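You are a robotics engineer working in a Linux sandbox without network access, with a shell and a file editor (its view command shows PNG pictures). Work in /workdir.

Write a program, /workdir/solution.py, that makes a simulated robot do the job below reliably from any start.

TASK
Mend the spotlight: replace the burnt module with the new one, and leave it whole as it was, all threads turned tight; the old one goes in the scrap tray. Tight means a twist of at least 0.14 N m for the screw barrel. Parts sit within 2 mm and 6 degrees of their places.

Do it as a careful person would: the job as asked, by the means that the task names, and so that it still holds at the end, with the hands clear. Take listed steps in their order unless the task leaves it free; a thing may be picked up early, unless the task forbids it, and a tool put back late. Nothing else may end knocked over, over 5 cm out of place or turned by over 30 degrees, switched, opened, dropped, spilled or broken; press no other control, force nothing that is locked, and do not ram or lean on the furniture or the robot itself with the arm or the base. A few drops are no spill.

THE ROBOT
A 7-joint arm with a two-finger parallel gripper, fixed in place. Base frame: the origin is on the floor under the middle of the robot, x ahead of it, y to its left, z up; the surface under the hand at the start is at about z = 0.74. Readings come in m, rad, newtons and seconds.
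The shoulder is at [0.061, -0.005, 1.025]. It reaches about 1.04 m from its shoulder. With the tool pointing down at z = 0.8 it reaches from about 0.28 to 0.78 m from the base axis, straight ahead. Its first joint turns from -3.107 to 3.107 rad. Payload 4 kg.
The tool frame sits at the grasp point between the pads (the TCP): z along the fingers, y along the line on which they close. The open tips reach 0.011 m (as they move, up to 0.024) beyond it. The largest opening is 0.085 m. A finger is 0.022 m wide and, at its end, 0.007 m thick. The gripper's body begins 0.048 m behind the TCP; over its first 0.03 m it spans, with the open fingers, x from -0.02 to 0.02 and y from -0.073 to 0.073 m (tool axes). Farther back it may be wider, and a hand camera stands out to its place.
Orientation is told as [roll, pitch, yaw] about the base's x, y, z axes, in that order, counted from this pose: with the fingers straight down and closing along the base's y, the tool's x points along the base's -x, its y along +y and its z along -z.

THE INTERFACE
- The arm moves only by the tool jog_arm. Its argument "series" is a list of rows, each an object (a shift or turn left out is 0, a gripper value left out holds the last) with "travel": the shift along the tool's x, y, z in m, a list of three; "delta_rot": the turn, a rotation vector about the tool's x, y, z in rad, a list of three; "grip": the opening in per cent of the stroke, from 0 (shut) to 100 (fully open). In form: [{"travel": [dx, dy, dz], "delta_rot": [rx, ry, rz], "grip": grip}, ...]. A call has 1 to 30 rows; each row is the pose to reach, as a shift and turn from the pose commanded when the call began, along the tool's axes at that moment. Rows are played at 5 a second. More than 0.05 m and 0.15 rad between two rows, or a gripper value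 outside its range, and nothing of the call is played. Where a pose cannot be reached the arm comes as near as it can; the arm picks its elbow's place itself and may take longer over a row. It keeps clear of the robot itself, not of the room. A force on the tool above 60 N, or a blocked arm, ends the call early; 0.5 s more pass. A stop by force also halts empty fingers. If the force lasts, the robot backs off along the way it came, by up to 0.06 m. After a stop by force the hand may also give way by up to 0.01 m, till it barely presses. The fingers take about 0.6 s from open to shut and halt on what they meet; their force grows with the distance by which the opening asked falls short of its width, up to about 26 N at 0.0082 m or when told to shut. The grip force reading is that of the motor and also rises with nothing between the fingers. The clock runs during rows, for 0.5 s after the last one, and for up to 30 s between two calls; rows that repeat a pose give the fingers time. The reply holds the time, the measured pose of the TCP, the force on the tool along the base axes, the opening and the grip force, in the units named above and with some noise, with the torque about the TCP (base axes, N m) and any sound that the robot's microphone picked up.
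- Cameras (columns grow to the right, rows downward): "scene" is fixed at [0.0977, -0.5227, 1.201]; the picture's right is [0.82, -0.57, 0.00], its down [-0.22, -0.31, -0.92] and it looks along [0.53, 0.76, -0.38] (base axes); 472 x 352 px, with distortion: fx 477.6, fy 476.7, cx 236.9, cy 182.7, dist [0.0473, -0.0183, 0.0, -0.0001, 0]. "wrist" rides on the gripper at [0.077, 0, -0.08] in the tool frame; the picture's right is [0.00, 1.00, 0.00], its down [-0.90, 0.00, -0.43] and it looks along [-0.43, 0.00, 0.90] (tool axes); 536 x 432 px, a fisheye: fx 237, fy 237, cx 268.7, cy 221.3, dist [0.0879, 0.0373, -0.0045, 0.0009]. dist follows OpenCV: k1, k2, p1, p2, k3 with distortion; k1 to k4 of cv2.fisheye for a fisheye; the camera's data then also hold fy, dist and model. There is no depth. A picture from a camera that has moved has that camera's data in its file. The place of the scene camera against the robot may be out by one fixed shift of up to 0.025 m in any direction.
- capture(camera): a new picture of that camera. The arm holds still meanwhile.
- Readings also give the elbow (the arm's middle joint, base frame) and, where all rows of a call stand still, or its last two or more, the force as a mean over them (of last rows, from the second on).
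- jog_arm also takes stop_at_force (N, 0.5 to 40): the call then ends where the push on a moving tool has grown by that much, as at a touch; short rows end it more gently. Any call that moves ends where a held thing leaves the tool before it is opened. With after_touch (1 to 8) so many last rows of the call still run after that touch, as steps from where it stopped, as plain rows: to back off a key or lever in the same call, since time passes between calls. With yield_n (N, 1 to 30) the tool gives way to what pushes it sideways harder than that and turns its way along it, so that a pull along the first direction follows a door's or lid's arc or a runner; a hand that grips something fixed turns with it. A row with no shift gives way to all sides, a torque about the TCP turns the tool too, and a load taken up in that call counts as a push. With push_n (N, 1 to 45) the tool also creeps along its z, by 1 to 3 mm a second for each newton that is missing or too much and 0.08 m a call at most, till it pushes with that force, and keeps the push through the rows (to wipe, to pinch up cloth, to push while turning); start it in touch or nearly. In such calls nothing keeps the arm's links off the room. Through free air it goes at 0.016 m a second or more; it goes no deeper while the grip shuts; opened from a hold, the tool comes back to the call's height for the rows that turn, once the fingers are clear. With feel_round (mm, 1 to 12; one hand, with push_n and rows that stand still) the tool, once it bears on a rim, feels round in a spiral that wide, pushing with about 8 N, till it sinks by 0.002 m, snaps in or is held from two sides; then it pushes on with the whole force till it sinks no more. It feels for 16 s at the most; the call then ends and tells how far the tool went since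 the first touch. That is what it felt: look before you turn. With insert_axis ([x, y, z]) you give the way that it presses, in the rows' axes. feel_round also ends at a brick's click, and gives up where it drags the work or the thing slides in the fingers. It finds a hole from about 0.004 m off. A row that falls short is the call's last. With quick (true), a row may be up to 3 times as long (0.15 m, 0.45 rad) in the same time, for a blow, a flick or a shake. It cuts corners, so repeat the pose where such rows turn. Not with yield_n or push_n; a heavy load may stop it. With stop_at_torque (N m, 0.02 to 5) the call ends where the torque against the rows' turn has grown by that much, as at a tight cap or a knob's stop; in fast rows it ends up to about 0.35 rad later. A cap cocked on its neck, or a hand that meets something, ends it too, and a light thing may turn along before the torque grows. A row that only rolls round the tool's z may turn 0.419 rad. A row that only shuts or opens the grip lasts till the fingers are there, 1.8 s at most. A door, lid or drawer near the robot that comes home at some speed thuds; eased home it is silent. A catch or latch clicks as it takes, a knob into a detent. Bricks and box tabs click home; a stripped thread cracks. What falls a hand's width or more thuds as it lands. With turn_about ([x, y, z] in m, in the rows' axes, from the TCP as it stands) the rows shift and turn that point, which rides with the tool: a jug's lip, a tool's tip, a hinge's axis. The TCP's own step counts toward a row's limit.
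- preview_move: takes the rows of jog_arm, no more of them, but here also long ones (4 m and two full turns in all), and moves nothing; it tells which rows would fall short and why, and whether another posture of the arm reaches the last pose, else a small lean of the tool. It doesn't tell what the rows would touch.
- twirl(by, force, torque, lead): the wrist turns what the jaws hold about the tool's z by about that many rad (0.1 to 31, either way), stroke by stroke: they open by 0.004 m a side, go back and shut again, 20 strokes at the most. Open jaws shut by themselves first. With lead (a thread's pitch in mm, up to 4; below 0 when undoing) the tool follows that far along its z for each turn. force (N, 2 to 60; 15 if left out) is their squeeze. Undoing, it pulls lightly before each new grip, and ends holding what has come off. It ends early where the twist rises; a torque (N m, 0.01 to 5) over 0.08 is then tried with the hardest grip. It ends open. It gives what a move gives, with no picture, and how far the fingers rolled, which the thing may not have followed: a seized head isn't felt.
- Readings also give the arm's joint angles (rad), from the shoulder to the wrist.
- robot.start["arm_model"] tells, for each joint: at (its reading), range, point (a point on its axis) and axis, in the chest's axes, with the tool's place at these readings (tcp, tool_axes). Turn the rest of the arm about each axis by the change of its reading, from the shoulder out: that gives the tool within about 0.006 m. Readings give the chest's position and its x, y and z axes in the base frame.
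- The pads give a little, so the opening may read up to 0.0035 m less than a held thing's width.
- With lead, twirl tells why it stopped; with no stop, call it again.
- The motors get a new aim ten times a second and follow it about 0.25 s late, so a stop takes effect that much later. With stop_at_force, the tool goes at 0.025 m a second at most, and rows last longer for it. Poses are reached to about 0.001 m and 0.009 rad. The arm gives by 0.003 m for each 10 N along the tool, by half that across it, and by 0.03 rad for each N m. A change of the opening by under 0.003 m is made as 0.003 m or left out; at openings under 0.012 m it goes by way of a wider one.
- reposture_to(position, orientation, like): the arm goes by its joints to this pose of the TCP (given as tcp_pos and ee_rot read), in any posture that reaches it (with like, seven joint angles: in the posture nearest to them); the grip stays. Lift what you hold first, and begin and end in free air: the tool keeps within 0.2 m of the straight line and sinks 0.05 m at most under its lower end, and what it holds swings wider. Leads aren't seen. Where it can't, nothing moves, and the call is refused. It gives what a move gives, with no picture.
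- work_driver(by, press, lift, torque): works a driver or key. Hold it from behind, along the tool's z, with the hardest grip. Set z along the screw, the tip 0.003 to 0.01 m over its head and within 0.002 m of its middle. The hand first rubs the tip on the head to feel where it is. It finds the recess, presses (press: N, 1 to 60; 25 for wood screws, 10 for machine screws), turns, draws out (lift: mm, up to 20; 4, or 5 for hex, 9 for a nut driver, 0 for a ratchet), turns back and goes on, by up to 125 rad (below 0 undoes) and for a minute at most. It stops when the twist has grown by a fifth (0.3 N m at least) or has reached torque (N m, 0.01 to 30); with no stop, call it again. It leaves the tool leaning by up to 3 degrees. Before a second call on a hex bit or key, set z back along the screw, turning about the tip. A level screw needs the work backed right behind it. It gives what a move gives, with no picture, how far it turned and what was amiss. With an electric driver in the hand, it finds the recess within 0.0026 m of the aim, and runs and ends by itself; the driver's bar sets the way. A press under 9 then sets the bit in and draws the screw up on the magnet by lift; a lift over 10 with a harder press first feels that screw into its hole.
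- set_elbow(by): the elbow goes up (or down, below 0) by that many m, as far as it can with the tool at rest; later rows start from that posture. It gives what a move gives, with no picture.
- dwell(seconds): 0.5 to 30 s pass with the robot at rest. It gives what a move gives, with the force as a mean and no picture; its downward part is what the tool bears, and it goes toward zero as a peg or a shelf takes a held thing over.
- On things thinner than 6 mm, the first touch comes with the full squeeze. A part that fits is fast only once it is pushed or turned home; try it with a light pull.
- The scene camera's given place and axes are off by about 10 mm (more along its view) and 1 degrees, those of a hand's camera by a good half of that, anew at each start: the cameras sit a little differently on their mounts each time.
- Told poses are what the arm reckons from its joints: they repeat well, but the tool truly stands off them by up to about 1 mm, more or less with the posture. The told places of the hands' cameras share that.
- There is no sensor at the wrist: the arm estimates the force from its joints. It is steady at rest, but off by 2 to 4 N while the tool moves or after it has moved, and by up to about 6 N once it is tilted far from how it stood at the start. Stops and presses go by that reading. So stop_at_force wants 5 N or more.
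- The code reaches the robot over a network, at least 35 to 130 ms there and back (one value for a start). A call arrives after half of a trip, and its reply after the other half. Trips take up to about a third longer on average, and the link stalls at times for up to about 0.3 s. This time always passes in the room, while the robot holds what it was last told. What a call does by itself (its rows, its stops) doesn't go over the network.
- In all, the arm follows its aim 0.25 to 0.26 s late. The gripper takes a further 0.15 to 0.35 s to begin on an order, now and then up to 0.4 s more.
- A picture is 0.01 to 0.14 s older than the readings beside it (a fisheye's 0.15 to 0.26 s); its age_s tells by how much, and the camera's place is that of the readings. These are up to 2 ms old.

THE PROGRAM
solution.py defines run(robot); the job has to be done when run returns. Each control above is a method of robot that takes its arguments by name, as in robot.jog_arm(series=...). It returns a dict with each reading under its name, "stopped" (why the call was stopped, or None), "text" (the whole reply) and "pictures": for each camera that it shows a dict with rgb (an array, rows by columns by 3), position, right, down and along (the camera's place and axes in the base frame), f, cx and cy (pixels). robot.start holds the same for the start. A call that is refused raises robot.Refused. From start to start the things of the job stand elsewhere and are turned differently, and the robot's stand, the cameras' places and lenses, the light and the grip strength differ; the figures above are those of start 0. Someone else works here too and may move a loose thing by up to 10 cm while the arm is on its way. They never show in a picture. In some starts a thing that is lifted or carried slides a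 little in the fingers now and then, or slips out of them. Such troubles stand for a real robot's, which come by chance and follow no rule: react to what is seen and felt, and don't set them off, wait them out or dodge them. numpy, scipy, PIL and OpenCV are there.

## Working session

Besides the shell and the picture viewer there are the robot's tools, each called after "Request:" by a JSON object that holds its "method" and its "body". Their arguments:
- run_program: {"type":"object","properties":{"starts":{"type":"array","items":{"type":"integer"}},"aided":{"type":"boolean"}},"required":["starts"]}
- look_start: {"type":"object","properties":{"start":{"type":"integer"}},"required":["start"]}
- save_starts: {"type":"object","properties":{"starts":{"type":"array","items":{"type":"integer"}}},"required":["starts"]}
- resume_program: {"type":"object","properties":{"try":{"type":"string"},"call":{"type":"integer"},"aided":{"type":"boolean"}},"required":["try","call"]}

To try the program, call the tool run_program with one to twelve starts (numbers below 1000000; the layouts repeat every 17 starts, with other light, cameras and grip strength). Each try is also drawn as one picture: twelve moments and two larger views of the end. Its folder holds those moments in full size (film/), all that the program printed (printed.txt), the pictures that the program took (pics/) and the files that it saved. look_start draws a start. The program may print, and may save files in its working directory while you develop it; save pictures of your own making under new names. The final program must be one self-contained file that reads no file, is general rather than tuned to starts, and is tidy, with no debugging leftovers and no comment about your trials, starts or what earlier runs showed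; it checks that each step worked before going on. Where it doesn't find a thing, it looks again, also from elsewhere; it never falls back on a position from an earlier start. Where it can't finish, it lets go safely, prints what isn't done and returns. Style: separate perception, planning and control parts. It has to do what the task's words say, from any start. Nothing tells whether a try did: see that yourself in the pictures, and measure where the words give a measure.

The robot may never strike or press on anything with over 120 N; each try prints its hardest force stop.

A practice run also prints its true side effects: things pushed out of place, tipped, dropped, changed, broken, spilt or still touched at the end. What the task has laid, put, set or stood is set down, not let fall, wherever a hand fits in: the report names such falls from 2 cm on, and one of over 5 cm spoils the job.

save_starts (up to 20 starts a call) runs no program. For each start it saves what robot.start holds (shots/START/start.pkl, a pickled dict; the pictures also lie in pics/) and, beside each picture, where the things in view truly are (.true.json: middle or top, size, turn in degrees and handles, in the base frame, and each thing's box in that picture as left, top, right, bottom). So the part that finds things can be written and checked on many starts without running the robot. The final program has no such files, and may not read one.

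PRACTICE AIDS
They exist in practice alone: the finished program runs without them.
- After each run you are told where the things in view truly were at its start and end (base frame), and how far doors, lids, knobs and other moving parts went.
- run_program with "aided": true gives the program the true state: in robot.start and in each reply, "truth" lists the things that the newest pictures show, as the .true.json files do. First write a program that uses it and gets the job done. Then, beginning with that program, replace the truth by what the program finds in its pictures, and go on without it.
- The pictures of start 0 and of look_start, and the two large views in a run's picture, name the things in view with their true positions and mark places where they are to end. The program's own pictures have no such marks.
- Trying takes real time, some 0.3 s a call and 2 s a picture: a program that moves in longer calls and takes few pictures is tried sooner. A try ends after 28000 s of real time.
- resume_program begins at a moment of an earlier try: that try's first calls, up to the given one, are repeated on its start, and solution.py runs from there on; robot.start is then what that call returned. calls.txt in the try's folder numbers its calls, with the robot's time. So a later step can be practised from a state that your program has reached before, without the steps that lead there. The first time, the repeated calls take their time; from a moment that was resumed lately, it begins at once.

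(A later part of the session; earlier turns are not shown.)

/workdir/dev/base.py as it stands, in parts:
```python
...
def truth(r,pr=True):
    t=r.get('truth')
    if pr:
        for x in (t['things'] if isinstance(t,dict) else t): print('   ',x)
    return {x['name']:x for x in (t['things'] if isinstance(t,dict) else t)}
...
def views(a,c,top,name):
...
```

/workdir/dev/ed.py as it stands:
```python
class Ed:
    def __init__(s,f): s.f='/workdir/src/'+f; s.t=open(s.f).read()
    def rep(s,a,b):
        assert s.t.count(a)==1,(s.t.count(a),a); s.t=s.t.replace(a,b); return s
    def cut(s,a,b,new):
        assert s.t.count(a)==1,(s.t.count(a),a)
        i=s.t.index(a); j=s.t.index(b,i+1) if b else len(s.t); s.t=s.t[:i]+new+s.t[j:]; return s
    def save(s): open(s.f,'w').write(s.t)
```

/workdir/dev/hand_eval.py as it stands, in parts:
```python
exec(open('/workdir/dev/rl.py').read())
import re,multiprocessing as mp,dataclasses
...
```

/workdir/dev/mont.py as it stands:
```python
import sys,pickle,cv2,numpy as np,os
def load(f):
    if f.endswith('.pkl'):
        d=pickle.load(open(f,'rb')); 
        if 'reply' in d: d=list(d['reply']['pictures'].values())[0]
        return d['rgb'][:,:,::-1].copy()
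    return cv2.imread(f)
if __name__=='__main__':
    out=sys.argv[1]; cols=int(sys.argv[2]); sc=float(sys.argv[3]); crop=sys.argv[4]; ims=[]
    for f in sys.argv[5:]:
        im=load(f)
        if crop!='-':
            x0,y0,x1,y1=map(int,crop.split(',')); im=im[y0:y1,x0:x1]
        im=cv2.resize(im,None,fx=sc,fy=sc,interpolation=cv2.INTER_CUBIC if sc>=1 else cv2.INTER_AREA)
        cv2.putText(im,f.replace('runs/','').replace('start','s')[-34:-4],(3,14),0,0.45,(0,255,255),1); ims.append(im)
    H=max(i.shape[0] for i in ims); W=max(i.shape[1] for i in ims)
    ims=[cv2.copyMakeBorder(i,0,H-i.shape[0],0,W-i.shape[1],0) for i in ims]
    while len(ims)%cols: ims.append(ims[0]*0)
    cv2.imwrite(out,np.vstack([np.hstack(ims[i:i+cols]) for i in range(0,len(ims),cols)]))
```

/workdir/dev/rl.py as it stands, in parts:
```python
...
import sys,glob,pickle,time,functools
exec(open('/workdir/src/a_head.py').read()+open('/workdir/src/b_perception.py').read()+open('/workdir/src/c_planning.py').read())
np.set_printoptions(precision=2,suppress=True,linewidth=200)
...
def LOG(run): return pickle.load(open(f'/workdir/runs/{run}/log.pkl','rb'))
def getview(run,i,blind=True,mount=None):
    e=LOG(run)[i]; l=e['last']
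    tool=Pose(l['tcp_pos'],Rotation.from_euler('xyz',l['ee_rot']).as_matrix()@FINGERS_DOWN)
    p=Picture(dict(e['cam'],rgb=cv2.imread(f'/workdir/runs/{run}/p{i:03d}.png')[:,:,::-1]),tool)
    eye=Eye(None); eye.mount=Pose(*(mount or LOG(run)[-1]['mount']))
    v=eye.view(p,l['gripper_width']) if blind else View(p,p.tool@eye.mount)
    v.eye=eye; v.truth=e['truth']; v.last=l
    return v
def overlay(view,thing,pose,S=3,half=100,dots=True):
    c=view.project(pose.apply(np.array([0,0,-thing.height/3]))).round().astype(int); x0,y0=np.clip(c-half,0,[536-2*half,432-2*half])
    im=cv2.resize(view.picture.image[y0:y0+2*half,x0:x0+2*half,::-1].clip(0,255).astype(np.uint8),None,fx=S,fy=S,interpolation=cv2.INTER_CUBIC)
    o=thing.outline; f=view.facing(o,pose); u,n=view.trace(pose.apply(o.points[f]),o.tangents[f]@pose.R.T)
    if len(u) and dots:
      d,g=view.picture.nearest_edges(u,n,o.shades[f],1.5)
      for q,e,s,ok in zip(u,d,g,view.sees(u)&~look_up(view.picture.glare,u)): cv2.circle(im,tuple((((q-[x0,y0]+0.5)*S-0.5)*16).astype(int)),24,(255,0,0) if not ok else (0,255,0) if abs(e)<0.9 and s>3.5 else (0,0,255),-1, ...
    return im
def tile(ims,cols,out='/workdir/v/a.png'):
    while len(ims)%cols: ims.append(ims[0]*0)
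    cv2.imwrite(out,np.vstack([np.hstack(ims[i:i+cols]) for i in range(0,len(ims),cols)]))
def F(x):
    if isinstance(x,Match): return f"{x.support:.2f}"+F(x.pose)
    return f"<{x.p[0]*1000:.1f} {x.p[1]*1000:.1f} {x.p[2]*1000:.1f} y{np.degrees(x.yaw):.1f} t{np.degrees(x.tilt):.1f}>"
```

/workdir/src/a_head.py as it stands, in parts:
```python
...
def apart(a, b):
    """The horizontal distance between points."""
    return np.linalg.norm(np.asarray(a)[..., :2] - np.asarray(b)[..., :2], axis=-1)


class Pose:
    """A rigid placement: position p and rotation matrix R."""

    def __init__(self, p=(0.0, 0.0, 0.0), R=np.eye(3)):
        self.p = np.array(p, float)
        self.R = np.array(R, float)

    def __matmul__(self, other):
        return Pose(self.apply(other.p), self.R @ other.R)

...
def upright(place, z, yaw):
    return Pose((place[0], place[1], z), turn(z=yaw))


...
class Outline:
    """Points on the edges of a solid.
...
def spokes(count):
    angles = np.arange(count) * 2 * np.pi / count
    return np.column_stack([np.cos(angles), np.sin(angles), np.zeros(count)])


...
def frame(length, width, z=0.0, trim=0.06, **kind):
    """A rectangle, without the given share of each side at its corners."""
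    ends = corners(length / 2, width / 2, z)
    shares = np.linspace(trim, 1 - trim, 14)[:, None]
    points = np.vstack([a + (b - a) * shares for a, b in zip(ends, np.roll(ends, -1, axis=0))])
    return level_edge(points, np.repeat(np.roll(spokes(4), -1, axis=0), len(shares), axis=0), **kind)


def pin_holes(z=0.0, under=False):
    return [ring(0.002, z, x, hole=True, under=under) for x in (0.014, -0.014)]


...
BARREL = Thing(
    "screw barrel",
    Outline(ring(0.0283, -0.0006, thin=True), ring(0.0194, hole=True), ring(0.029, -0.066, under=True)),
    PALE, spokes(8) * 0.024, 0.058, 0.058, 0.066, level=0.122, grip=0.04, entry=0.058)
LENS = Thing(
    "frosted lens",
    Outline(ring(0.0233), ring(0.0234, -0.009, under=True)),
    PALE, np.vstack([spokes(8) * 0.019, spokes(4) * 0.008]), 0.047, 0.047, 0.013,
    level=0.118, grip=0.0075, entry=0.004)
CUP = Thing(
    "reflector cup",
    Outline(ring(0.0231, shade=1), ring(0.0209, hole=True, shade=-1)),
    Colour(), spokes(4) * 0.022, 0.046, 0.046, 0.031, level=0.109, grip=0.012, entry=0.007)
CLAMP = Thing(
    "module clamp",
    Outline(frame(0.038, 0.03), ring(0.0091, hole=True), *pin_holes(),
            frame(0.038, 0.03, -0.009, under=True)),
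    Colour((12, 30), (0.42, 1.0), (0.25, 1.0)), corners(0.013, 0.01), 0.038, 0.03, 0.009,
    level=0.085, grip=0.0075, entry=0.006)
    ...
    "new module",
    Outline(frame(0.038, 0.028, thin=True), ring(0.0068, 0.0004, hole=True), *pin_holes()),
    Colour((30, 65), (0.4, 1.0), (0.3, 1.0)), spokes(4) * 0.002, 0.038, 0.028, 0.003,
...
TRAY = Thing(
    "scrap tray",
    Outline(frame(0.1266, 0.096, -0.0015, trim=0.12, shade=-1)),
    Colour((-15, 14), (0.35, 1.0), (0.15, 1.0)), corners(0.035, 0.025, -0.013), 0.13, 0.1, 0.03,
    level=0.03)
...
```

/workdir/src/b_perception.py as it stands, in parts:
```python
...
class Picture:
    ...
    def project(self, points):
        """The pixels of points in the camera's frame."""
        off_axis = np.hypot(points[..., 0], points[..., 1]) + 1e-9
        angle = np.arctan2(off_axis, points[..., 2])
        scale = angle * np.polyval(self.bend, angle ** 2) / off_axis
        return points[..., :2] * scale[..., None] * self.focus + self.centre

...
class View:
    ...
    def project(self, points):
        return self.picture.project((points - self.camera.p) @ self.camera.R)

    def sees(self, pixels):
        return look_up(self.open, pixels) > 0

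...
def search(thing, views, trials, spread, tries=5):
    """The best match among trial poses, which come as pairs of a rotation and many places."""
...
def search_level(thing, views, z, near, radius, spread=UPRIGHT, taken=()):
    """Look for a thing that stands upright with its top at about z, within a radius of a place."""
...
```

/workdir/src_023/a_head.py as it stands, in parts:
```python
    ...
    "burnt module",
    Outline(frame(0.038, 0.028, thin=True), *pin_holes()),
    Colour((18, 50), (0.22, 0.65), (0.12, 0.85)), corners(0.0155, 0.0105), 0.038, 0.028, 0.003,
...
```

```bash
cd /workdir && export OMP_NUM_THREADS=1 OPENBLAS_NUM_THREADS=1; cp src_023/a_head.py src/a_head.py; python3 - <<'E'
import sys; sys.path.insert(0,'/workdir/dev')
from ed import Ed
Ed('a_head.py').rep('Outline(frame(0.038, 0.028, thin=True), *pin_holes()),','Outline(frame(0.0378, 0.0278, thin=True)),').rep('Outline(frame(0.038, 0.028, thin=True), ring','Outline(frame(0.0378, 0.0278, thin=True), ring').save()
E
cat > dev/t1.py <<'E'
exec(open('/workdir/dev/rl.py').read())
ims=[]
for run,i in [('024_start135',2),('024_start135',4),('024_start135',8),('024_start136',4),('024_start131',4),('024_start127',4)]:
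    v=getview(run,i); t=v.truth['scrap tray']
    c=t.get('centre') or t.get('top')
    pose=upright(c,0.77,np.radians(t['yaw']))
    ims.append(overlay(v,TRAY,pose,S=4,half=60))
tile(ims,3)
E
python3 dev/t1.py
```

```text
(no output)
```

View /workdir/v/a.png

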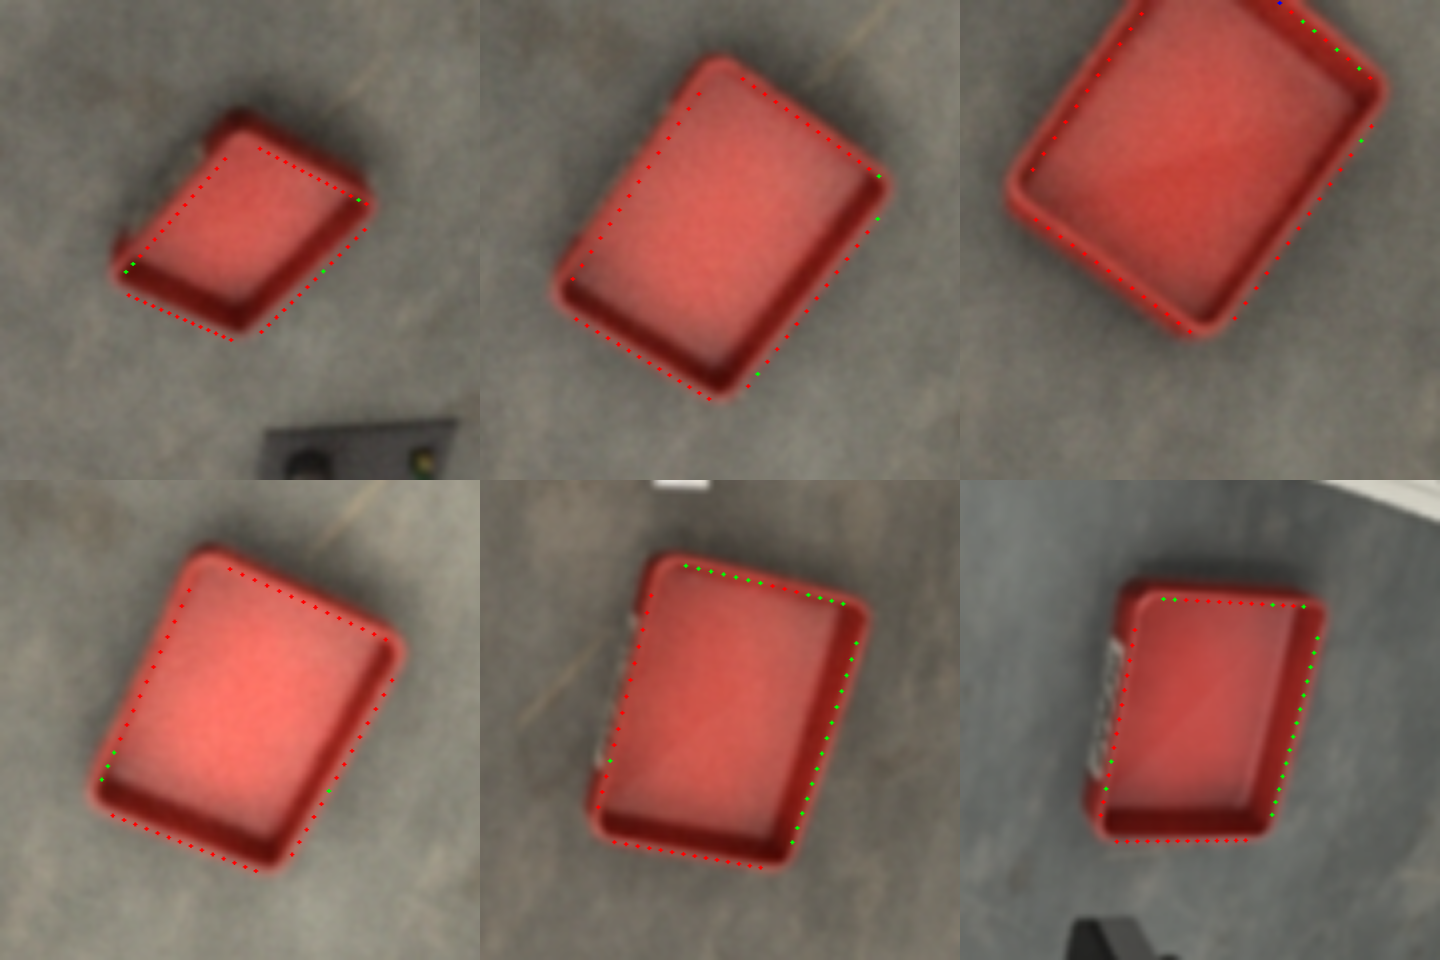

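```bash
cd /workdir && export OMP_NUM_THREADS=1 OPENBLAS_NUM_THREADS=1; for P in "Outline(frame(0.1266, 0.096, -0.0015, trim=0.12, shade=-1))" "Outline(frame(0.1266, 0.096, -0.0015, trim=0.12))" "Outline(frame(0.135, 0.105, -0.002, trim=0.12))" "Outline(frame(0.137, 0.107, -0.002, trim=0.12))"; do echo "== $P"; python3 dev/sight_eval.py tray "TRAY=replace(TRAY,outline=$P)" | grep -v " 020_\| 022_"; done
```

```text
== Outline(frame(0.1266, 0.096, -0.0015, trim=0.12, shade=-1))
fit 39 [0.22 0.83 0.98 1.  ] vs old [ 0.01  0.01 -0.03] [1.46 1.58 1.14]
   vs truth [-0.24 -0.83] [0.61 0.58] [1.31 1.77]
    024_start128 [51] 0.86<699.0 -128.6 770.6 y-128.4 t0.0> old 0.86<699.0 -128.6 770.5 y-128.4 t0.0>
s0.0200 94 [0.62 0.9  1.   1.  ] vs old [ 0.    0.01 -0.01] [10.04  9.52  1.27]
   vs truth [ 0.07 -0.08] [0.89 0.85] [3.52 3.01]
s0.2500 1 [0.73 0.73 0.73 0.73] vs old [ 0.29  0.31 -8.48] [0.29 0.31 8.48]
   vs truth [ 1.29 -0.39] [0. 0.] [1.29 0.39]
s0.4500 68 [0.   0.17 0.52 0.61] vs old [-0.01  0.02  0.  ] [ 4.68 25.86 13.29]
   vs truth [-0.77  6.27] [3.01 7.72] [ 7.1  21.14]
    023_start119 0.59(13) 0.84(6)
    023_start124 0.59(21) 0.88(11)
    023_start125 0.70(5) 0.98(2)
    024_start126 0.70(3) 0.77(3)
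    024_start127 0.00(829) 0.70(11) 0.16(938) 0.91(5)
    024_start128 0.70(16) 0.86(5)
    024_start129 0.71(17) 0.84(2)
    024_start130 0.58(6) 0.80(2)
    024_start131 0.51(24) 0.75(3) 0.18(843) 0.26(6) 0.84(13)
    024_start132 0.38(37) 0.96(4)
    024_start133 0.71(8) 0.81(17)
    024_start134 0.62(9) 1.00(2)
    024_start135 0.52(21) 0.73(12) 0.43(39) 0.68(5) 0.47(16)
    024_start136 0.52(34) 0.68(12) 0.09(826) 1.00(3)
    024_start137 0.55(6) 0.73(14) 0.43(841) 0.79(1)
== Outline(frame(0.1266, 0.096, -0.0015, trim=0.12))
fit 39 [0.43 0.8  0.87 0.98] vs old [ 0.01  0.02 -0.  ] [1.05 2.19 0.27]
   vs truth [ 0.13 -0.47] [1.61 1.05] [6.92 2.  ]
s0.0200 94 [0.71 0.94 1.   1.  ] vs old [0.01 0.01 0.02] [2.79 1.89 0.88]
   vs truth [ 0.35 -0.13] [2.16 2.26] [ 9.47 11.12]
s0.2500 1 [0.75 0.75 0.75 0.75] vs old [-0.63  0.72 -2.1 ] [0.63 0.72 2.1 ]
   vs truth [0.37 0.02] [0. 0.] [0.37 0.02]
s0.4500 68 [0.   0.29 0.89 0.95] vs old [ 0.01 -0.01 -0.01] [ 6.15 27.71 19.57]
   vs truth [-1.44  4.04] [1.78 3.32] [ 5.73 21.62]
    023_start119 0.98(3) 0.96(2)
    023_start124 0.98(7) 0.98(7)
    023_start125 0.96(4) 0.95(3)
    024_start126 0.93(4) 0.93(5)
    024_start127 0.00(829) 0.88(5) 0.29(924) 1.00(4)
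    024_start128 0.98(3) 1.00(2)
    024_start129 0.98(2) 1.00(2)
    024_start130 0.82(3) 0.93(3)
    024_start131 0.95(4) 0.95(4) 0.29(811) 0.00(6) 0.89(4)
    024_start132 0.54(37) 0.88(3)
    024_start133 0.96(7) 0.98(5)
    024_start134 0.98(3) 1.00(5)
    024_start135 0.98(7) 1.00(8) 0.57(63) 0.91(5) 0.98(7)
    024_start136 0.93(7) 0.98(7) 0.36(814) 1.00(5)
    024_start137 0.91(6) 0.96(5) 0.41(841) 1.00(4)
== Outline(frame(0.135, 0.105, -0.002, trim=0.12))
fit 39 [0.   0.18 0.66 0.9 ] vs old [ 0.53 -0.   -1.39] [1.39 2.5  1.63]
   vs truth [ 0.2  -0.32] [1.09 1.08] [2.21 2.26]
s0.0200 94 [0.   0.5  0.75 0.84] vs old [ 0.12 -0.31 -0.88] [ 7.78 13.    1.71]
   vs truth [ 0.3  -0.21] [1.19 0.73] [3.82 2.  ]
    023_start124 [49] 0.00<606.8 -78.1 768.3 y-123.5 t0.0> old 1.00<606.3 -78.7 769.7 y-123.5 t0.0>
    024_start129 [46] 0.38<556.6 -52.2 769.9 y-60.7 t0.0> old 1.00<551.9 -50.7 769.7 y-62.5 t0.0>
s0.2500 1 [0.76 0.76 0.76 0.76] vs old [-1.51 -3.1  -5.94] [1.51 3.1  5.94]
   vs truth [-0.51 -3.8 ] [0. 0.] [0.51 3.8 ]
s0.4500 68 [0.   0.37 0.89 0.95] vs old [  2.82 -13.88 -15.37] [15.77 44.86 35.08]
   vs truth [ 2.65 -5.68] [2.88 7.12] [ 8.92 22.26]
    023_start119 0.98(15) 0.98(6)
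    023_start124 1.00(9) 0.93(1)
    023_start125 0.91(9) 0.96(2)
    024_start126 0.98(9) 0.96(3)
    024_start127 0.00(796) 0.95(6) 0.45(921) 0.89(8)
    024_start128 1.00(18) 1.00(10)
    024_start129 0.98(13) 1.00(3)
    024_start130 0.83(13) 0.93(4)
    024_start131 0.95(11) 0.96(4) 0.30(815) 0.93(2) 0.95(10)
    024_start132 0.74(23) 0.95(6)
    024_start133 0.92(8) 0.88(10)
    024_start134 0.96(9) 0.98(2)
    024_start135 0.95(9) 0.88(3) 0.59(52) 1.00(6) 0.89(7)
    024_start136 0.95(12) 1.00(2) 0.36(820) 1.00(4)
    024_start137 0.93(14) 0.88(7) 0.48(844) 0.91(3)
== Outline(frame(0.137, 0.107, -0.002, trim=0.12))
fit 39 [0.   0.   0.31 0.38] vs old [ 0.22 -0.01 -1.53] [2.22 4.22 2.32]
   vs truth [-0.71 -1.37] [1.66 1.78] [2.73 5.12]
    023_start124 [47] 0.00<607.8 -79.3 767.8 y-123.4 t0.0> old 0.95<606.2 -79.2 769.6 y-123.4 t0.0>
    023_start125 [47] 0.00<649.8 22.6 767.6 y-91.5 t0.0> old 1.00<649.4 22.4 769.8 y-91.7 t0.0>
    024_start127 [51] 0.00<753.1 -114.2 767.6 y-91.1 t0.0> old 1.00<752.8 -116.3 769.7 y-91.4 t0.0>
s0.0200 94 [0.36 0.39 0.5  0.54] vs old [ 0.68  2.07 -0.72] [15.6  12.25  1.34]
   vs truth [2.89 1.76] [5.64 3.08] [15.5   8.35]
    024_start129 [46] 0.36<553.8 -45.0 769.8 y-64.4 t0.0> old 1.00<551.9 -50.7 769.7 y-62.5 t0.0>
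s0.2500 1 [0.76 0.76 0.76 0.76] vs old [-1.43 -4.1  -8.58] [1.43 4.1  8.58]
   vs truth [-0.43 -4.8 ] [0. 0.] [0.43 4.8 ]
s0.4500 68 [0.   0.   0.78 0.89] vs old [  4.09 -13.25 -18.38] [17.95 48.55 38.54]
   vs truth [ 3.55 -7.16] [3.45 8.64] [10.85 20.32]
    023_start119 0.95(19) 0.95(8)
    023_start124 0.93(12) 0.82(1)
    023_start125 0.93(12) 0.95(3)
    024_start126 0.98(12) 0.88(3)
    024_start127 0.00(797) 0.93(8) 0.36(931) 0.89(10)
    024_start128 1.00(22) 1.00(12)
    024_start129 0.98(16) 0.98(4)
    024_start130 0.79(16) 0.91(7)
    024_start131 0.95(15) 0.93(6) 0.45(810) 0.86(7) 0.95(13)
    024_start132 0.72(20) 0.89(6)
    024_start133 0.88(9) 0.91(6)
    024_start134 0.93(11) 0.98(3)
    024_start135 0.00(12) 0.88(1) 0.59(55) 1.00(7) 0.87(10)
    024_start136 0.95(15) 0.00(3) 0.31(816) 1.00(4)
    024_start137 0.82(18) 0.84(11) 0.41(844) 0.75(3)
```

```bash
cd /workdir && export OMP_NUM_THREADS=1 OPENBLAS_NUM_THREADS=1; grep -n "" runs/024_start129/log.txt | sed -n '/c268/,/c312/p' | cut -c1-330; cat > dev/far_eval.py <<'E'
exec(open('/workdir/dev/rl.py').read())
import re,multiprocessing as mp
from dataclasses import replace
cv2.setNumThreads(1)
if len(sys.argv)>1: exec(sys.argv[1])
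T={t.name:t for t in (BARREL,LENS,CUP,CLAMP,TRAY)}
cases=[]
for f in sorted(glob.glob('/workdir/runs/02[2-9]_*/log.txt')):
    run=f.split('/')[-2]
    for l in open(f):
        m=re.search(r'= look_twice -> \(v(\d+) v(\d+)',l)
        if m and int(m[1])>25 and LOG(run)[0]['truth']:
            for n in T: cases.append((run,int(m[1]),n))
def job(c):
    run,i,n=c; views=[getview(run,k) for k in (i,i+1)]; t=views[0].truth.get(n); t=t and (t.get('centre') or t.get('top'))
    if not t or t[2]>0.79: return None
    m=search_level(T[n],views,0.74+T[n].height,t,0.3)
    return f"{run} {i} {n} {F(m)} err {apart(m.pose.p,t)*1000:.1f} dist {np.linalg.norm(views[0].camera.p-t):.2f}"
with mp.Pool() as P:
    for r in P.map(job,cases):
        if r: print(r)
E
python3 dev/far_eval.py; echo; python3 dev/far_eval.py "CUP.outline.shades*=0;TRAY.outline.shades*=0" | grep "cup\|tray"
```

```text
397: 379.4 c268        fit screw barrel (v84 v85) <446.4 155.0 805.6 y-90.0 t0.0> -> 0.93<446.4 155.0 805.5 y-90.0 t0.0>
398: 379.4 c268     = locate -> <446.4 155.0 805.5 y-90.0 t0.0>
399: 379.4 c268     = plan_grip  screw barrel <446.4 155.0 805.5 y-90.0 t0.0> -> <446.4 155.0 785.0 y-90.0 t180.0> o72
400: 383.6 c270        . jog_arm {'stop_at_force': 8.0} [446.2 154.9 785.3] [0.0, 0.005, -1.571] F [-0.9, -0.7, 0.3] T [0.16, -0.21, 0.19] w 0.0724 0.2   
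401: 383.6 c270    = take_hold -> <446.4 155.0 805.5 y-90.0 t0.0>
402: 383.6 c270    > shut_on  screw barrel <446.4 155.0 805.5 y-90.0 t0.0>
403: 385.3 c271        . jog_arm {} [446.1 154.6 785.2] [0.0, -0.002, -1.572] F [-1.0, -0.2, 0.0] T [0.16, -0.25, 0.14] w 0.0581 35.0   
404: 385.3 c272     = find_in_hand  p86 screw barrel <0.4 0.0 -20.3 y-0.0 t179.9> -> (0.85<0.5 -0.1 -20.5 y-0.0 t180.0> False)
405: 388.7 c274       . jog_arm {} [446.3 155.5 930.8] [0.002, 0.0, -1.572] F [-0.2, -1.0, -1.7] T [0.32, -0.06, 0.1] w 0.0437 2.4  stopped in row 7: the held thing left the tool; the commanded pose is now the measured one 
406: 388.7 c274    !! RAISE pick the arm was stopped on its way
407: 388.7 c274   > recover 
408: 390.3 c275       . dwell  [445.9 155.5 930.8] [0.002, 0.0, -1.572] F [-0.5, -1.0, -1.5] T [0.25, -0.1, 0.07] w 0.0 29.2   
409: 391.5 c276       . jog_arm {} [445.9 155.5 930.8] [0.002, 0.0, -1.572] F [-0.6, -1.0, -1.4] T [0.24, -0.1, 0.06] w 0.0399 0.0   
410: 392.9 c277   > pick  screw barrel
411: 392.9 c277    > take_hold  screw barrel
412: 392.9 c277     > locate  screw barrel
413: 392.9 c277      > sight  screw barrel <445.9 155.5 924.0 y-90.0 t0.0>
414: 394.5 c279       = search_level screw barrel (v87) 0.9240 [0.4459 0.1555 0.924 ] 0.0200 (..) -> 0.00<0.0 0.0 0.0 y-0.0 t0.0>
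415: 394.5 c279      = sight -> (None v87)
416: 394.5 c279      > look_twice  [0.4459 0.1555 1.08  ] 0.9599
417: 397.2 c281          . jog_arm {'stop_at_force': 10.0} [446.  190.6 959.9] [0.002, 0.0, -1.572] F [-0.7, -0.2, 0.0] T [0.05, -0.27, 0.1] w 0.0399 0.1   
418: 399.8 c284          . jog_arm {'stop_at_force': 10.0} [445.7 120.5 959.8] [0.002, 0.0, -1.572] F [-1.3, -0.5, -0.6] T [0.2, -0.19, 0.11] w 0.0399 0.1   
419: 399.8 c285      = look_twice -> (v88 v89)
420: 399.8 c285      = search_level screw barrel (v88 v89) 0.8059 [0.4459 0.1555 0.924 ] 0.3000 -> 0.99<421.7 159.5 804.2 y-90.0 t0.0>
421: 399.8 c285      > sight  screw barrel <421.7 159.5 805.9 y-90.0 t0.0>
422: 401.6 c287       = search_level screw barrel (v90) 0.8059 [0.4217 0.1595 0.8059] 0.0200 (..) -> 1.00<421.4 160.1 805.7 y-90.0 t0.0>
423: 401.6 c287      = sight -> (<421.4 160.1 805.7 y-90.0 t0.0> v90)
424: 401.6 c287      = plan_grip  screw barrel <421.4 160.1 805.7 y-90.0 t0.0> -> <421.4 160.1 785.2 y-90.0 t180.0> o72
425: 406.4 c289         . jog_arm {'stop_at_force': 10.0} [421.4 160.2 841.7] [-0.003, 0.0, -1.573] F [-0.4, -1.4, -0.6] T [0.37, -0.19, 0.15] w 0.0721 0.0   
426: 406.4 c290        fit screw barrel (v90 v91) <421.4 160.1 805.7 y-90.0 t0.0> -> 0.94<421.4 160.0 805.8 y-90.0 t0.0>
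427: 406.4 c290     = locate -> <421.4 160.0 805.8 y-90.0 t0.0>
428: 406.4 c290     = plan_grip  screw barrel <421.4 160.0 805.8 y-90.0 t0.0> -> <421.4 160.0 785.3 y-90.0 t180.0> o72
429: 410.5 c292        . jog_arm {'stop_at_force': 8.0} [420.7 160.  784.8] [-0.003, 0.0, -1.571] F [-0.2, -0.1, -0.1] T [0.16, -0.18, 0.06] w 0.0721 0.1   
430: 410.5 c292    = take_hold -> <421.4 160.0 805.8 y-90.0 t0.0>
431: 410.5 c292    > shut_on  screw barrel <421.4 160.0 805.8 y-90.0 t0.0>
432: 412.2 c293        . jog_arm {} [421.2 160.1 785.1] [-0.003, 0.0, -1.571] F [-0.7, -0.6, -0.3] T [0.22, -0.3, 0.06] w 0.0581 36.1   
433: 412.2 c294     = find_in_hand  p92 screw barrel <0.0 0.0 -20.8 y-0.0 t180.0> -> (0.88<0.1 -0.2 -20.7 y-0.0 t179.8> False)
434: 416.0 c297    = find_in_hand  p93 screw barrel <0.1 -0.2 -20.7 y-0.0 t179.8> -> (0.83<0.2 -0.2 -20.7 y-0.0 t179.7> False)
435: 416.0 c297   > install 
436: 416.0 c297    > locate_seat  screw barrel
437: 416.0 c297     > sight  frosted lens <591.2 179.9 857.9 y-90.5 t0.0>
438: 418.5 c299      = find_in_hand  p94 screw barrel <0.1 -0.2 -20.7 y-0.0 t179.8> -> (0.88<0.2 -0.2 -20.7 y-0.0 t179.8> False)
439: 418.5 c299      = search_level frosted lens (v94) 0.8579 [0.5912 0.1799 0.8579] 0.0200 (..) -> 1.00<591.8 179.0 858.0 y-90.0 t0.0>
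440: 418.5 c299     = sight -> (<591.8 179.0 858.0 y-90.0 t0.0> v94)
441: 418.5 c299    = locate_seat -> <591.5 179.4 866.4 y-90.5 t0.0>
442: 418.5 c299    = plan_setting  screw barrel <0.1 -0.2 -20.7 y-0.0 t179.8> <591.5 179.4 866.4 y-90.5 t0.0> [..] -> <591.5 179.4 866.4 y-90.5 t0.0>
443: 418.5 c299    > line_up  <591.5 179.4 866.4 y-90.5 t0.0> 0.0650
444: 421.3 c301        . jog_arm {'stop_at_force': 10.0} [591.3 179.9 923.4] [-0.004, -0.002, -1.582] F [-0.7, -0.6, -0.9] T [0.18, -0.32, 0.06] w 0.0581 35.4   
445: 421.3 c302     = find_in_hand  p95 screw barrel <0.1 -0.2 -20.7 y-0.0 t179.8> -> (0.77<0.2 -0.2 -20.7 y-0.0 t179.7> False)
446: 421.3 c302    = line_up -> v95
447: 421.3 c302    > lower  <591.5 179.4 866.4 y-90.5 t0.0> 0.0040
448: 425.2 c303        . jog_arm {'stop_at_force': 8.0} [591.5 179.2 853.6] [-0.002, -0.002, -1.582] F [-0.4, -0.6, -0.5] T [0.12, -0.22, 0.11] w 0.0581 35.7   
449: 427.6 c304        . jog_arm {'stop_at_force': 6.0} [591.8 179.1 845.5] [-0.004, -0.002, -1.58] F [-0.8, -1.4, 1.0] T [0.3, -0.25, 0.15] w 0.0581 36.0  stopped in row 8: the force on the tool changed by as much as was asked; the commanded pos 
450: 427.6 c305     = find_in_hand  p96 screw barrel <0.1 -0.2 -20.7 y-0.0 t179.8> -> (0.81<0.2 -0.2 -20.8 y-0.0 t179.8> False)
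451: 427.6 c305    = lower -> -0.0002
452: 427.6 c305    > let_go 
453: 428.9 c306        . jog_arm {} [591.8 179.1 845.5] [-0.004, -0.002, -1.58] F [-0.6, -1.4, 0.7] T [0.29, -0.26, 0.13] w 0.0721 0.0   
454: 428.9 c306    = let_go -> <591.7 179.3 866.2 y-90.5 t0.3>
455: 428.9 c306    > tighten 
456: 432.3 c308        . jog_arm {} [591.1 180.3 844. ] [0.007, 0.002, -1.571] F [-1.2, -1.4, 3.1] T [0.24, -0.27, 0.03] w 0.0581 20.7   
457: 437.8 c310        . dwell  [591.3 179.6 843.3] [0.002, -0.002, 1.712] F [0.0, -2.7, 2.9] T [0.03, -0.26, -0.04] w 0.0581 21.4   
458: 437.8 c310     = twist  -> -0.0400
459: 439.6 c311        . jog_arm {} [591.2 179.6 843.2] [0.002, -0.002, 1.709] F [-1.0, -0.7, -0.3] T [0.13, -0.27, -0.04] w 0.0724 0.1   
460: 440.8 c312        . dwell  [591.3 179.6 843.4] [0.002, -0.002, 1.709] F [-1.1, -0.7, -0.5] T [0.12, -0.27, -0.04] w 0.0724 0.0   
022_start118 59 screw barrel 0.97<547.7 155.6 805.1 y-90.0 t0.0> err 0.7 dist 0.27
022_start118 59 frosted lens 0.81<474.1 251.5 756.3 y-90.1 t0.0> err 106.8 dist 0.32
022_start118 59 reflector cup 0.28<557.6 151.8 781.3 y-90.0 t0.0> err 126.6 dist 0.28
022_start118 59 module clamp 0.94<516.6 15.1 748.9 y-87.1 t0.0> err 1.2 dist 0.34
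022_start118 59 scrap tray 0.00<0.0 0.0 0.0 y-0.0 t0.0> err 589.3 dist 0.39
022_start119 45 screw barrel 0.00<772.7 21.3 806.0 y-90.0 t0.0> err 288.1 dist 0.27
022_start119 45 frosted lens 0.00<499.0 93.3 753.0 y-90.0 t0.0> err 134.6 dist 0.35
022_start119 45 reflector cup 0.19<438.3 15.9 762.2 y-90.0 t0.0> err 180.8 dist 0.35
022_start119 45 module clamp 0.94<422.4 12.8 746.7 y-90.1 t0.0> err 1.4 dist 0.29
022_start119 45 scrap tray 0.73<550.3 -117.4 762.2 y-113.8 t0.0> err 1.3 dist 0.27
022_start119 62 screw barrel 0.97<498.2 104.0 803.9 y-90.0 t0.0> err 1.6 dist 0.25
022_start119 62 frosted lens 0.00<421.4 200.7 753.0 y-90.0 t0.0> err 108.4 dist 0.30
022_start119 62 reflector cup 0.16<506.0 102.7 783.0 y-90.0 t0.0> err 125.5 dist 0.26
022_start119 62 module clamp 0.97<444.2 105.9 747.3 y-88.6 t0.0> err 1.1 dist 0.26
022_start119 62 scrap tray 0.00<0.0 0.0 0.0 y-0.0 t0.0> err 561.3 dist 0.37
022_start119 66 screw barrel 0.96<498.3 104.0 804.4 y-90.0 t0.0> err 2.3 dist 0.25
022_start119 66 frosted lens 0.00<421.7 200.9 753.0 y-90.0 t0.0> err 108.0 dist 0.30
022_start119 66 reflector cup 0.21<506.3 102.8 782.9 y-90.0 t0.0> err 125.7 dist 0.26
022_start119 66 module clamp 1.00<444.1 105.8 747.8 y-88.6 t0.0> err 1.2 dist 0.26
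022_start119 66 scrap tray 0.00<0.0 0.0 0.0 y-0.0 t0.0> err 561.3 dist 0.37
022_start119 70 screw barrel 0.97<498.4 104.2 804.6 y-90.0 t0.0> err 1.8 dist 0.25
022_start119 70 frosted lens 0.00<423.2 199.9 753.0 y-90.0 t0.0> err 106.8 dist 0.30
022_start119 70 reflector cup 0.18<506.4 103.0 783.0 y-90.0 t0.0> err 125.6 dist 0.26
022_start119 70 module clamp 1.00<444.3 105.9 747.4 y-88.7 t0.0> err 1.1 dist 0.26
022_start119 70 scrap tray 0.00<0.0 0.0 0.0 y-0.0 t0.0> err 561.3 dist 0.37
022_start119 74 screw barrel 0.97<507.3 104.0 804.5 y-90.0 t0.0> err 1.6 dist 0.25
022_start119 74 frosted lens 0.00<424.5 199.5 753.0 y-90.0 t0.0> err 105.6 dist 0.30
022_start119 74 reflector cup 0.22<516.2 102.7 783.0 y-90.0 t0.0> err 132.6 dist 0.26
022_start119 74 module clamp 1.00<444.5 106.1 747.4 y-88.7 t0.0> err 1.1 dist 0.26
022_start119 74 scrap tray 0.00<0.0 0.0 0.0 y-0.0 t0.0> err 561.3 dist 0.37
022_start119 78 screw barrel 0.97<510.4 104.1 804.8 y-90.0 t0.0> err 1.0 dist 0.25
022_start119 78 frosted lens 0.00<424.0 199.9 753.0 y-90.0 t0.0> err 106.0 dist 0.30
022_start119 78 reflector cup 0.16<520.1 102.8 782.4 y-90.0 t0.0> err 135.3 dist 0.26
022_start119 78 module clamp 1.00<444.1 105.9 747.6 y-88.8 t0.0> err 1.1 dist 0.26
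022_start119 78 scrap tray 0.00<0.0 0.0 0.0 y-0.0 t0.0> err 561.3 dist 0.37
022_start122 86 screw barrel 0.93<505.4 8.7 804.3 y-90.0 t0.0> err 1.5 dist 0.29
022_start122 86 scrap tray 0.77<630.9 -181.8 765.8 y-61.3 t0.0> err 6.9 dist 0.44
024_start129 88 screw barrel 0.99<421.7 159.5 804.2 y-90.0 t0.0> err 1.6 dist 0.28
024_start129 88 scrap tray 0.00<0.0 0.0 0.0 y-0.0 t0.0> err 554.3 dist 0.43
024_start131 68 screw barrel 0.34<638.9 126.8 809.8 y-90.0 t0.0> err 143.5 dist 0.35
024_start131 68 frosted lens 0.82<527.1 227.4 755.2 y-90.0 t0.0> err 1.4 dist 0.33
024_start131 68 reflector cup 0.50<525.7 228.6 759.1 y-90.0 t0.0> err 246.7 dist 0.44
024_start131 68 module clamp 1.00<343.5 222.4 748.7 y-88.1 t0.0> err 1.5 dist 0.33
024_start131 68 scrap tray 0.00<0.0 0.0 0.0 y-0.0 t0.0> err 667.2 dist 0.52

022_start118 59 reflector cup 0.19<564.2 149.2 766.3 y-90.0 t0.0> err 133.0 dist 0.28
022_start118 59 scrap tray 0.00<0.0 0.0 0.0 y-0.0 t0.0> err 589.3 dist 0.39
022_start119 45 reflector cup 0.20<433.0 14.1 755.2 y-90.0 t0.0> err 182.3 dist 0.35
022_start119 45 scrap tray 0.75<549.4 -117.0 768.6 y-113.7 t0.0> err 0.4 dist 0.27
022_start119 62 reflector cup 0.21<512.2 101.7 766.8 y-90.0 t0.0> err 130.5 dist 0.26
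022_start119 62 scrap tray 0.00<0.0 0.0 0.0 y-0.0 t0.0> err 561.3 dist 0.37
022_start119 66 reflector cup 0.30<510.8 101.7 772.7 y-90.0 t0.0> err 129.6 dist 0.26
022_start119 66 scrap tray 0.00<0.0 0.0 0.0 y-0.0 t0.0> err 561.3 dist 0.37
022_start119 70 reflector cup 0.23<511.6 102.1 769.5 y-90.0 t0.0> err 129.8 dist 0.26
022_start119 70 scrap tray 0.00<0.0 0.0 0.0 y-0.0 t0.0> err 561.3 dist 0.37
022_start119 74 reflector cup 0.25<523.3 101.6 766.3 y-90.0 t0.0> err 138.4 dist 0.26
022_start119 74 scrap tray 0.00<0.0 0.0 0.0 y-0.0 t0.0> err 561.3 dist 0.37
022_start119 78 reflector cup 0.25<526.3 101.9 768.0 y-90.0 t0.0> err 140.5 dist 0.26
022_start119 78 scrap tray 0.00<0.0 0.0 0.0 y-0.0 t0.0> err 561.3 dist 0.37
022_start122 86 scrap tray 0.97<629.4 -172.5 770.8 y-61.4 t0.0> err 2.6 dist 0.44
024_start129 88 scrap tray 0.00<0.0 0.0 0.0 y-0.0 t0.0> err 554.3 dist 0.43
024_start131 68 reflector cup 0.51<523.0 230.0 766.7 y-90.0 t0.0> err 247.6 dist 0.44
024_start131 68 scrap tray 0.00<0.0 0.0 0.0 y-0.0 t0.0> err 667.2 dist 0.52
```

```bash
cd /workdir && python3 dev/mont.py v/b.png 3 1 - runs/022_start118/p059.png runs/022_start119/p045.png runs/022_start119/p062.png runs/022_start118/p060.png runs/022_start119/p046.png runs/022_start119/p063.png
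```

```text
(no output)
```

View /workdir/v/b.png

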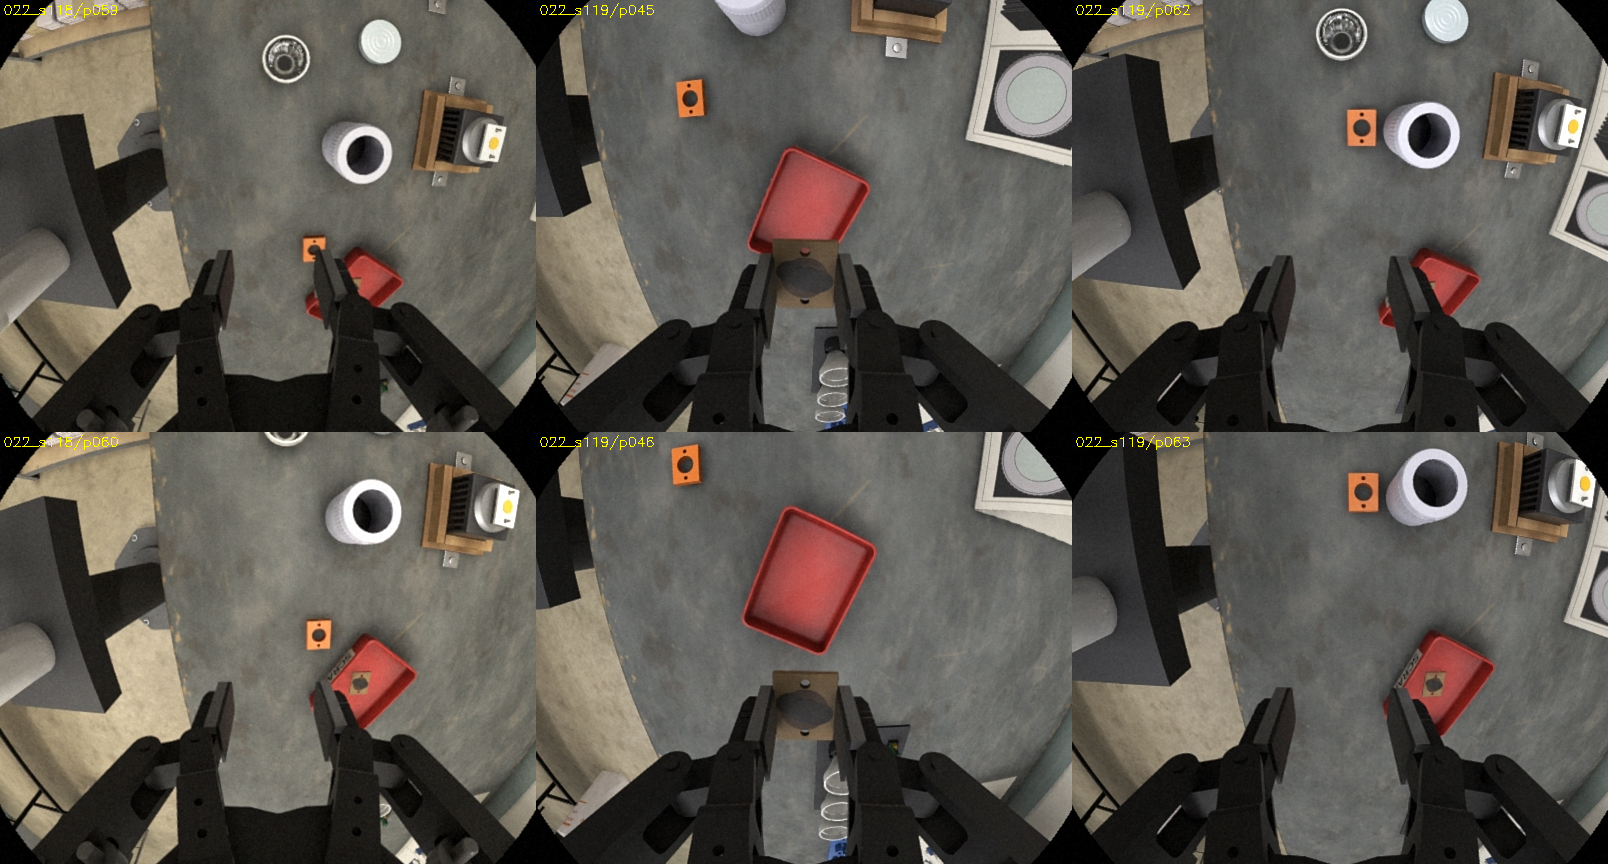

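```bash
cd /workdir && export OMP_NUM_THREADS=1 OPENBLAS_NUM_THREADS=1; cat > dev/t2.py <<'E'
exec(open('/workdir/dev/rl.py').read())
import re,multiprocessing as mp,copy
from dataclasses import replace
cv2.setNumThreads(1)
o=copy.deepcopy(CUP.outline); o.shades=o.shades*0; CUP0=replace(CUP,outline=o)
cases=[]
for f in sorted(glob.glob('/workdir/runs/02[2-9]_*/log.txt')):
    run=f.split('/')[-2]
    for i,e in enumerate(LOG(run)):
        t=(e['truth'] or {}).get('reflector cup')
        if t and t['centre'][2]<0.76 and np.linalg.norm(np.subtract(t['centre'],e['cam']['position']))>0.25: cases.append((run,i,t['centre']))
print(len(cases))
def job(c):
    run,i,t=c; v=getview(run,i)
    if not v.sees(v.project(np.array([t[0],t[1],0.771])+spokes(8)*0.023)).all(): return
    return run,i,round(np.linalg.norm(v.camera.p-t),2),[(round(float(m.support),2),round(apart(m.pose.p,t)*1000)) for th in (CUP,CUP0) for m in [search_level(th,[v],0.771,t,0.08)]]
with mp.Pool() as P:
    for r in P.map(job,cases[::2][:80]):
        if r: print(r)
E
python3 dev/t2.py
```

```text
519
('022_start112', 35, np.float64(0.3), [(0.95, 1), (0.96, 1)])
('022_start112', 41, np.float64(0.29), [(0.98, 1), (0.97, 1)])
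('022_start112', 43, np.float64(0.3), [(0.98, 1), (0.98, 1)])
('022_start112', 54, np.float64(0.29), [(0.95, 1), (0.97, 0)])
('022_start112', 56, np.float64(0.29), [(0.98, 1), (0.98, 1)])
('022_start112', 62, np.float64(0.29), [(0.96, 1), (0.96, 1)])
('022_start114', 32, np.float64(0.28), [(0.95, 1), (0.95, 1)])
('022_start114', 34, np.float64(0.28), [(0.98, 1), (0.98, 1)])
('022_start114', 63, np.float64(0.28), [(0.96, 1), (0.95, 1)])
('022_start115', 46, np.float64(0.27), [(0.98, 1), (0.98, 1)])
('022_start115', 50, np.float64(0.27), [(0.97, 1), (0.96, 0)])
('022_start116', 35, np.float64(0.3), [(0.95, 1), (0.95, 1)])
('022_start117', 35, np.float64(0.3), [(0.84, 3), (0.83, 3)])
('022_start117', 37, np.float64(0.3), [(0.77, 4), (0.66, 3)])
('022_start117', 39, np.float64(0.32), [(0.76, 4), (0.66, 3)])
('022_start117', 65, np.float64(0.3), [(0.87, 3), (0.81, 3)])
('022_start117', 69, np.float64(0.32), [(0.72, 5), (0.7, 5)])
('022_start118', 32, np.float64(0.29), [(0.95, 1), (0.95, 1)])
('022_start118', 34, np.float64(0.28), [(0.98, 0), (0.98, 0)])
('022_start118', 59, np.float64(0.28), [(1.0, 1), (1.0, 1)])
('022_start118', 69, np.float64(0.29), [(0.96, 0), (0.96, 0)])
('022_start120', 35, np.float64(0.29), [(0.95, 1), (0.95, 1)])
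('022_start120', 37, np.float64(0.28), [(0.99, 1), (0.99, 0)])
```

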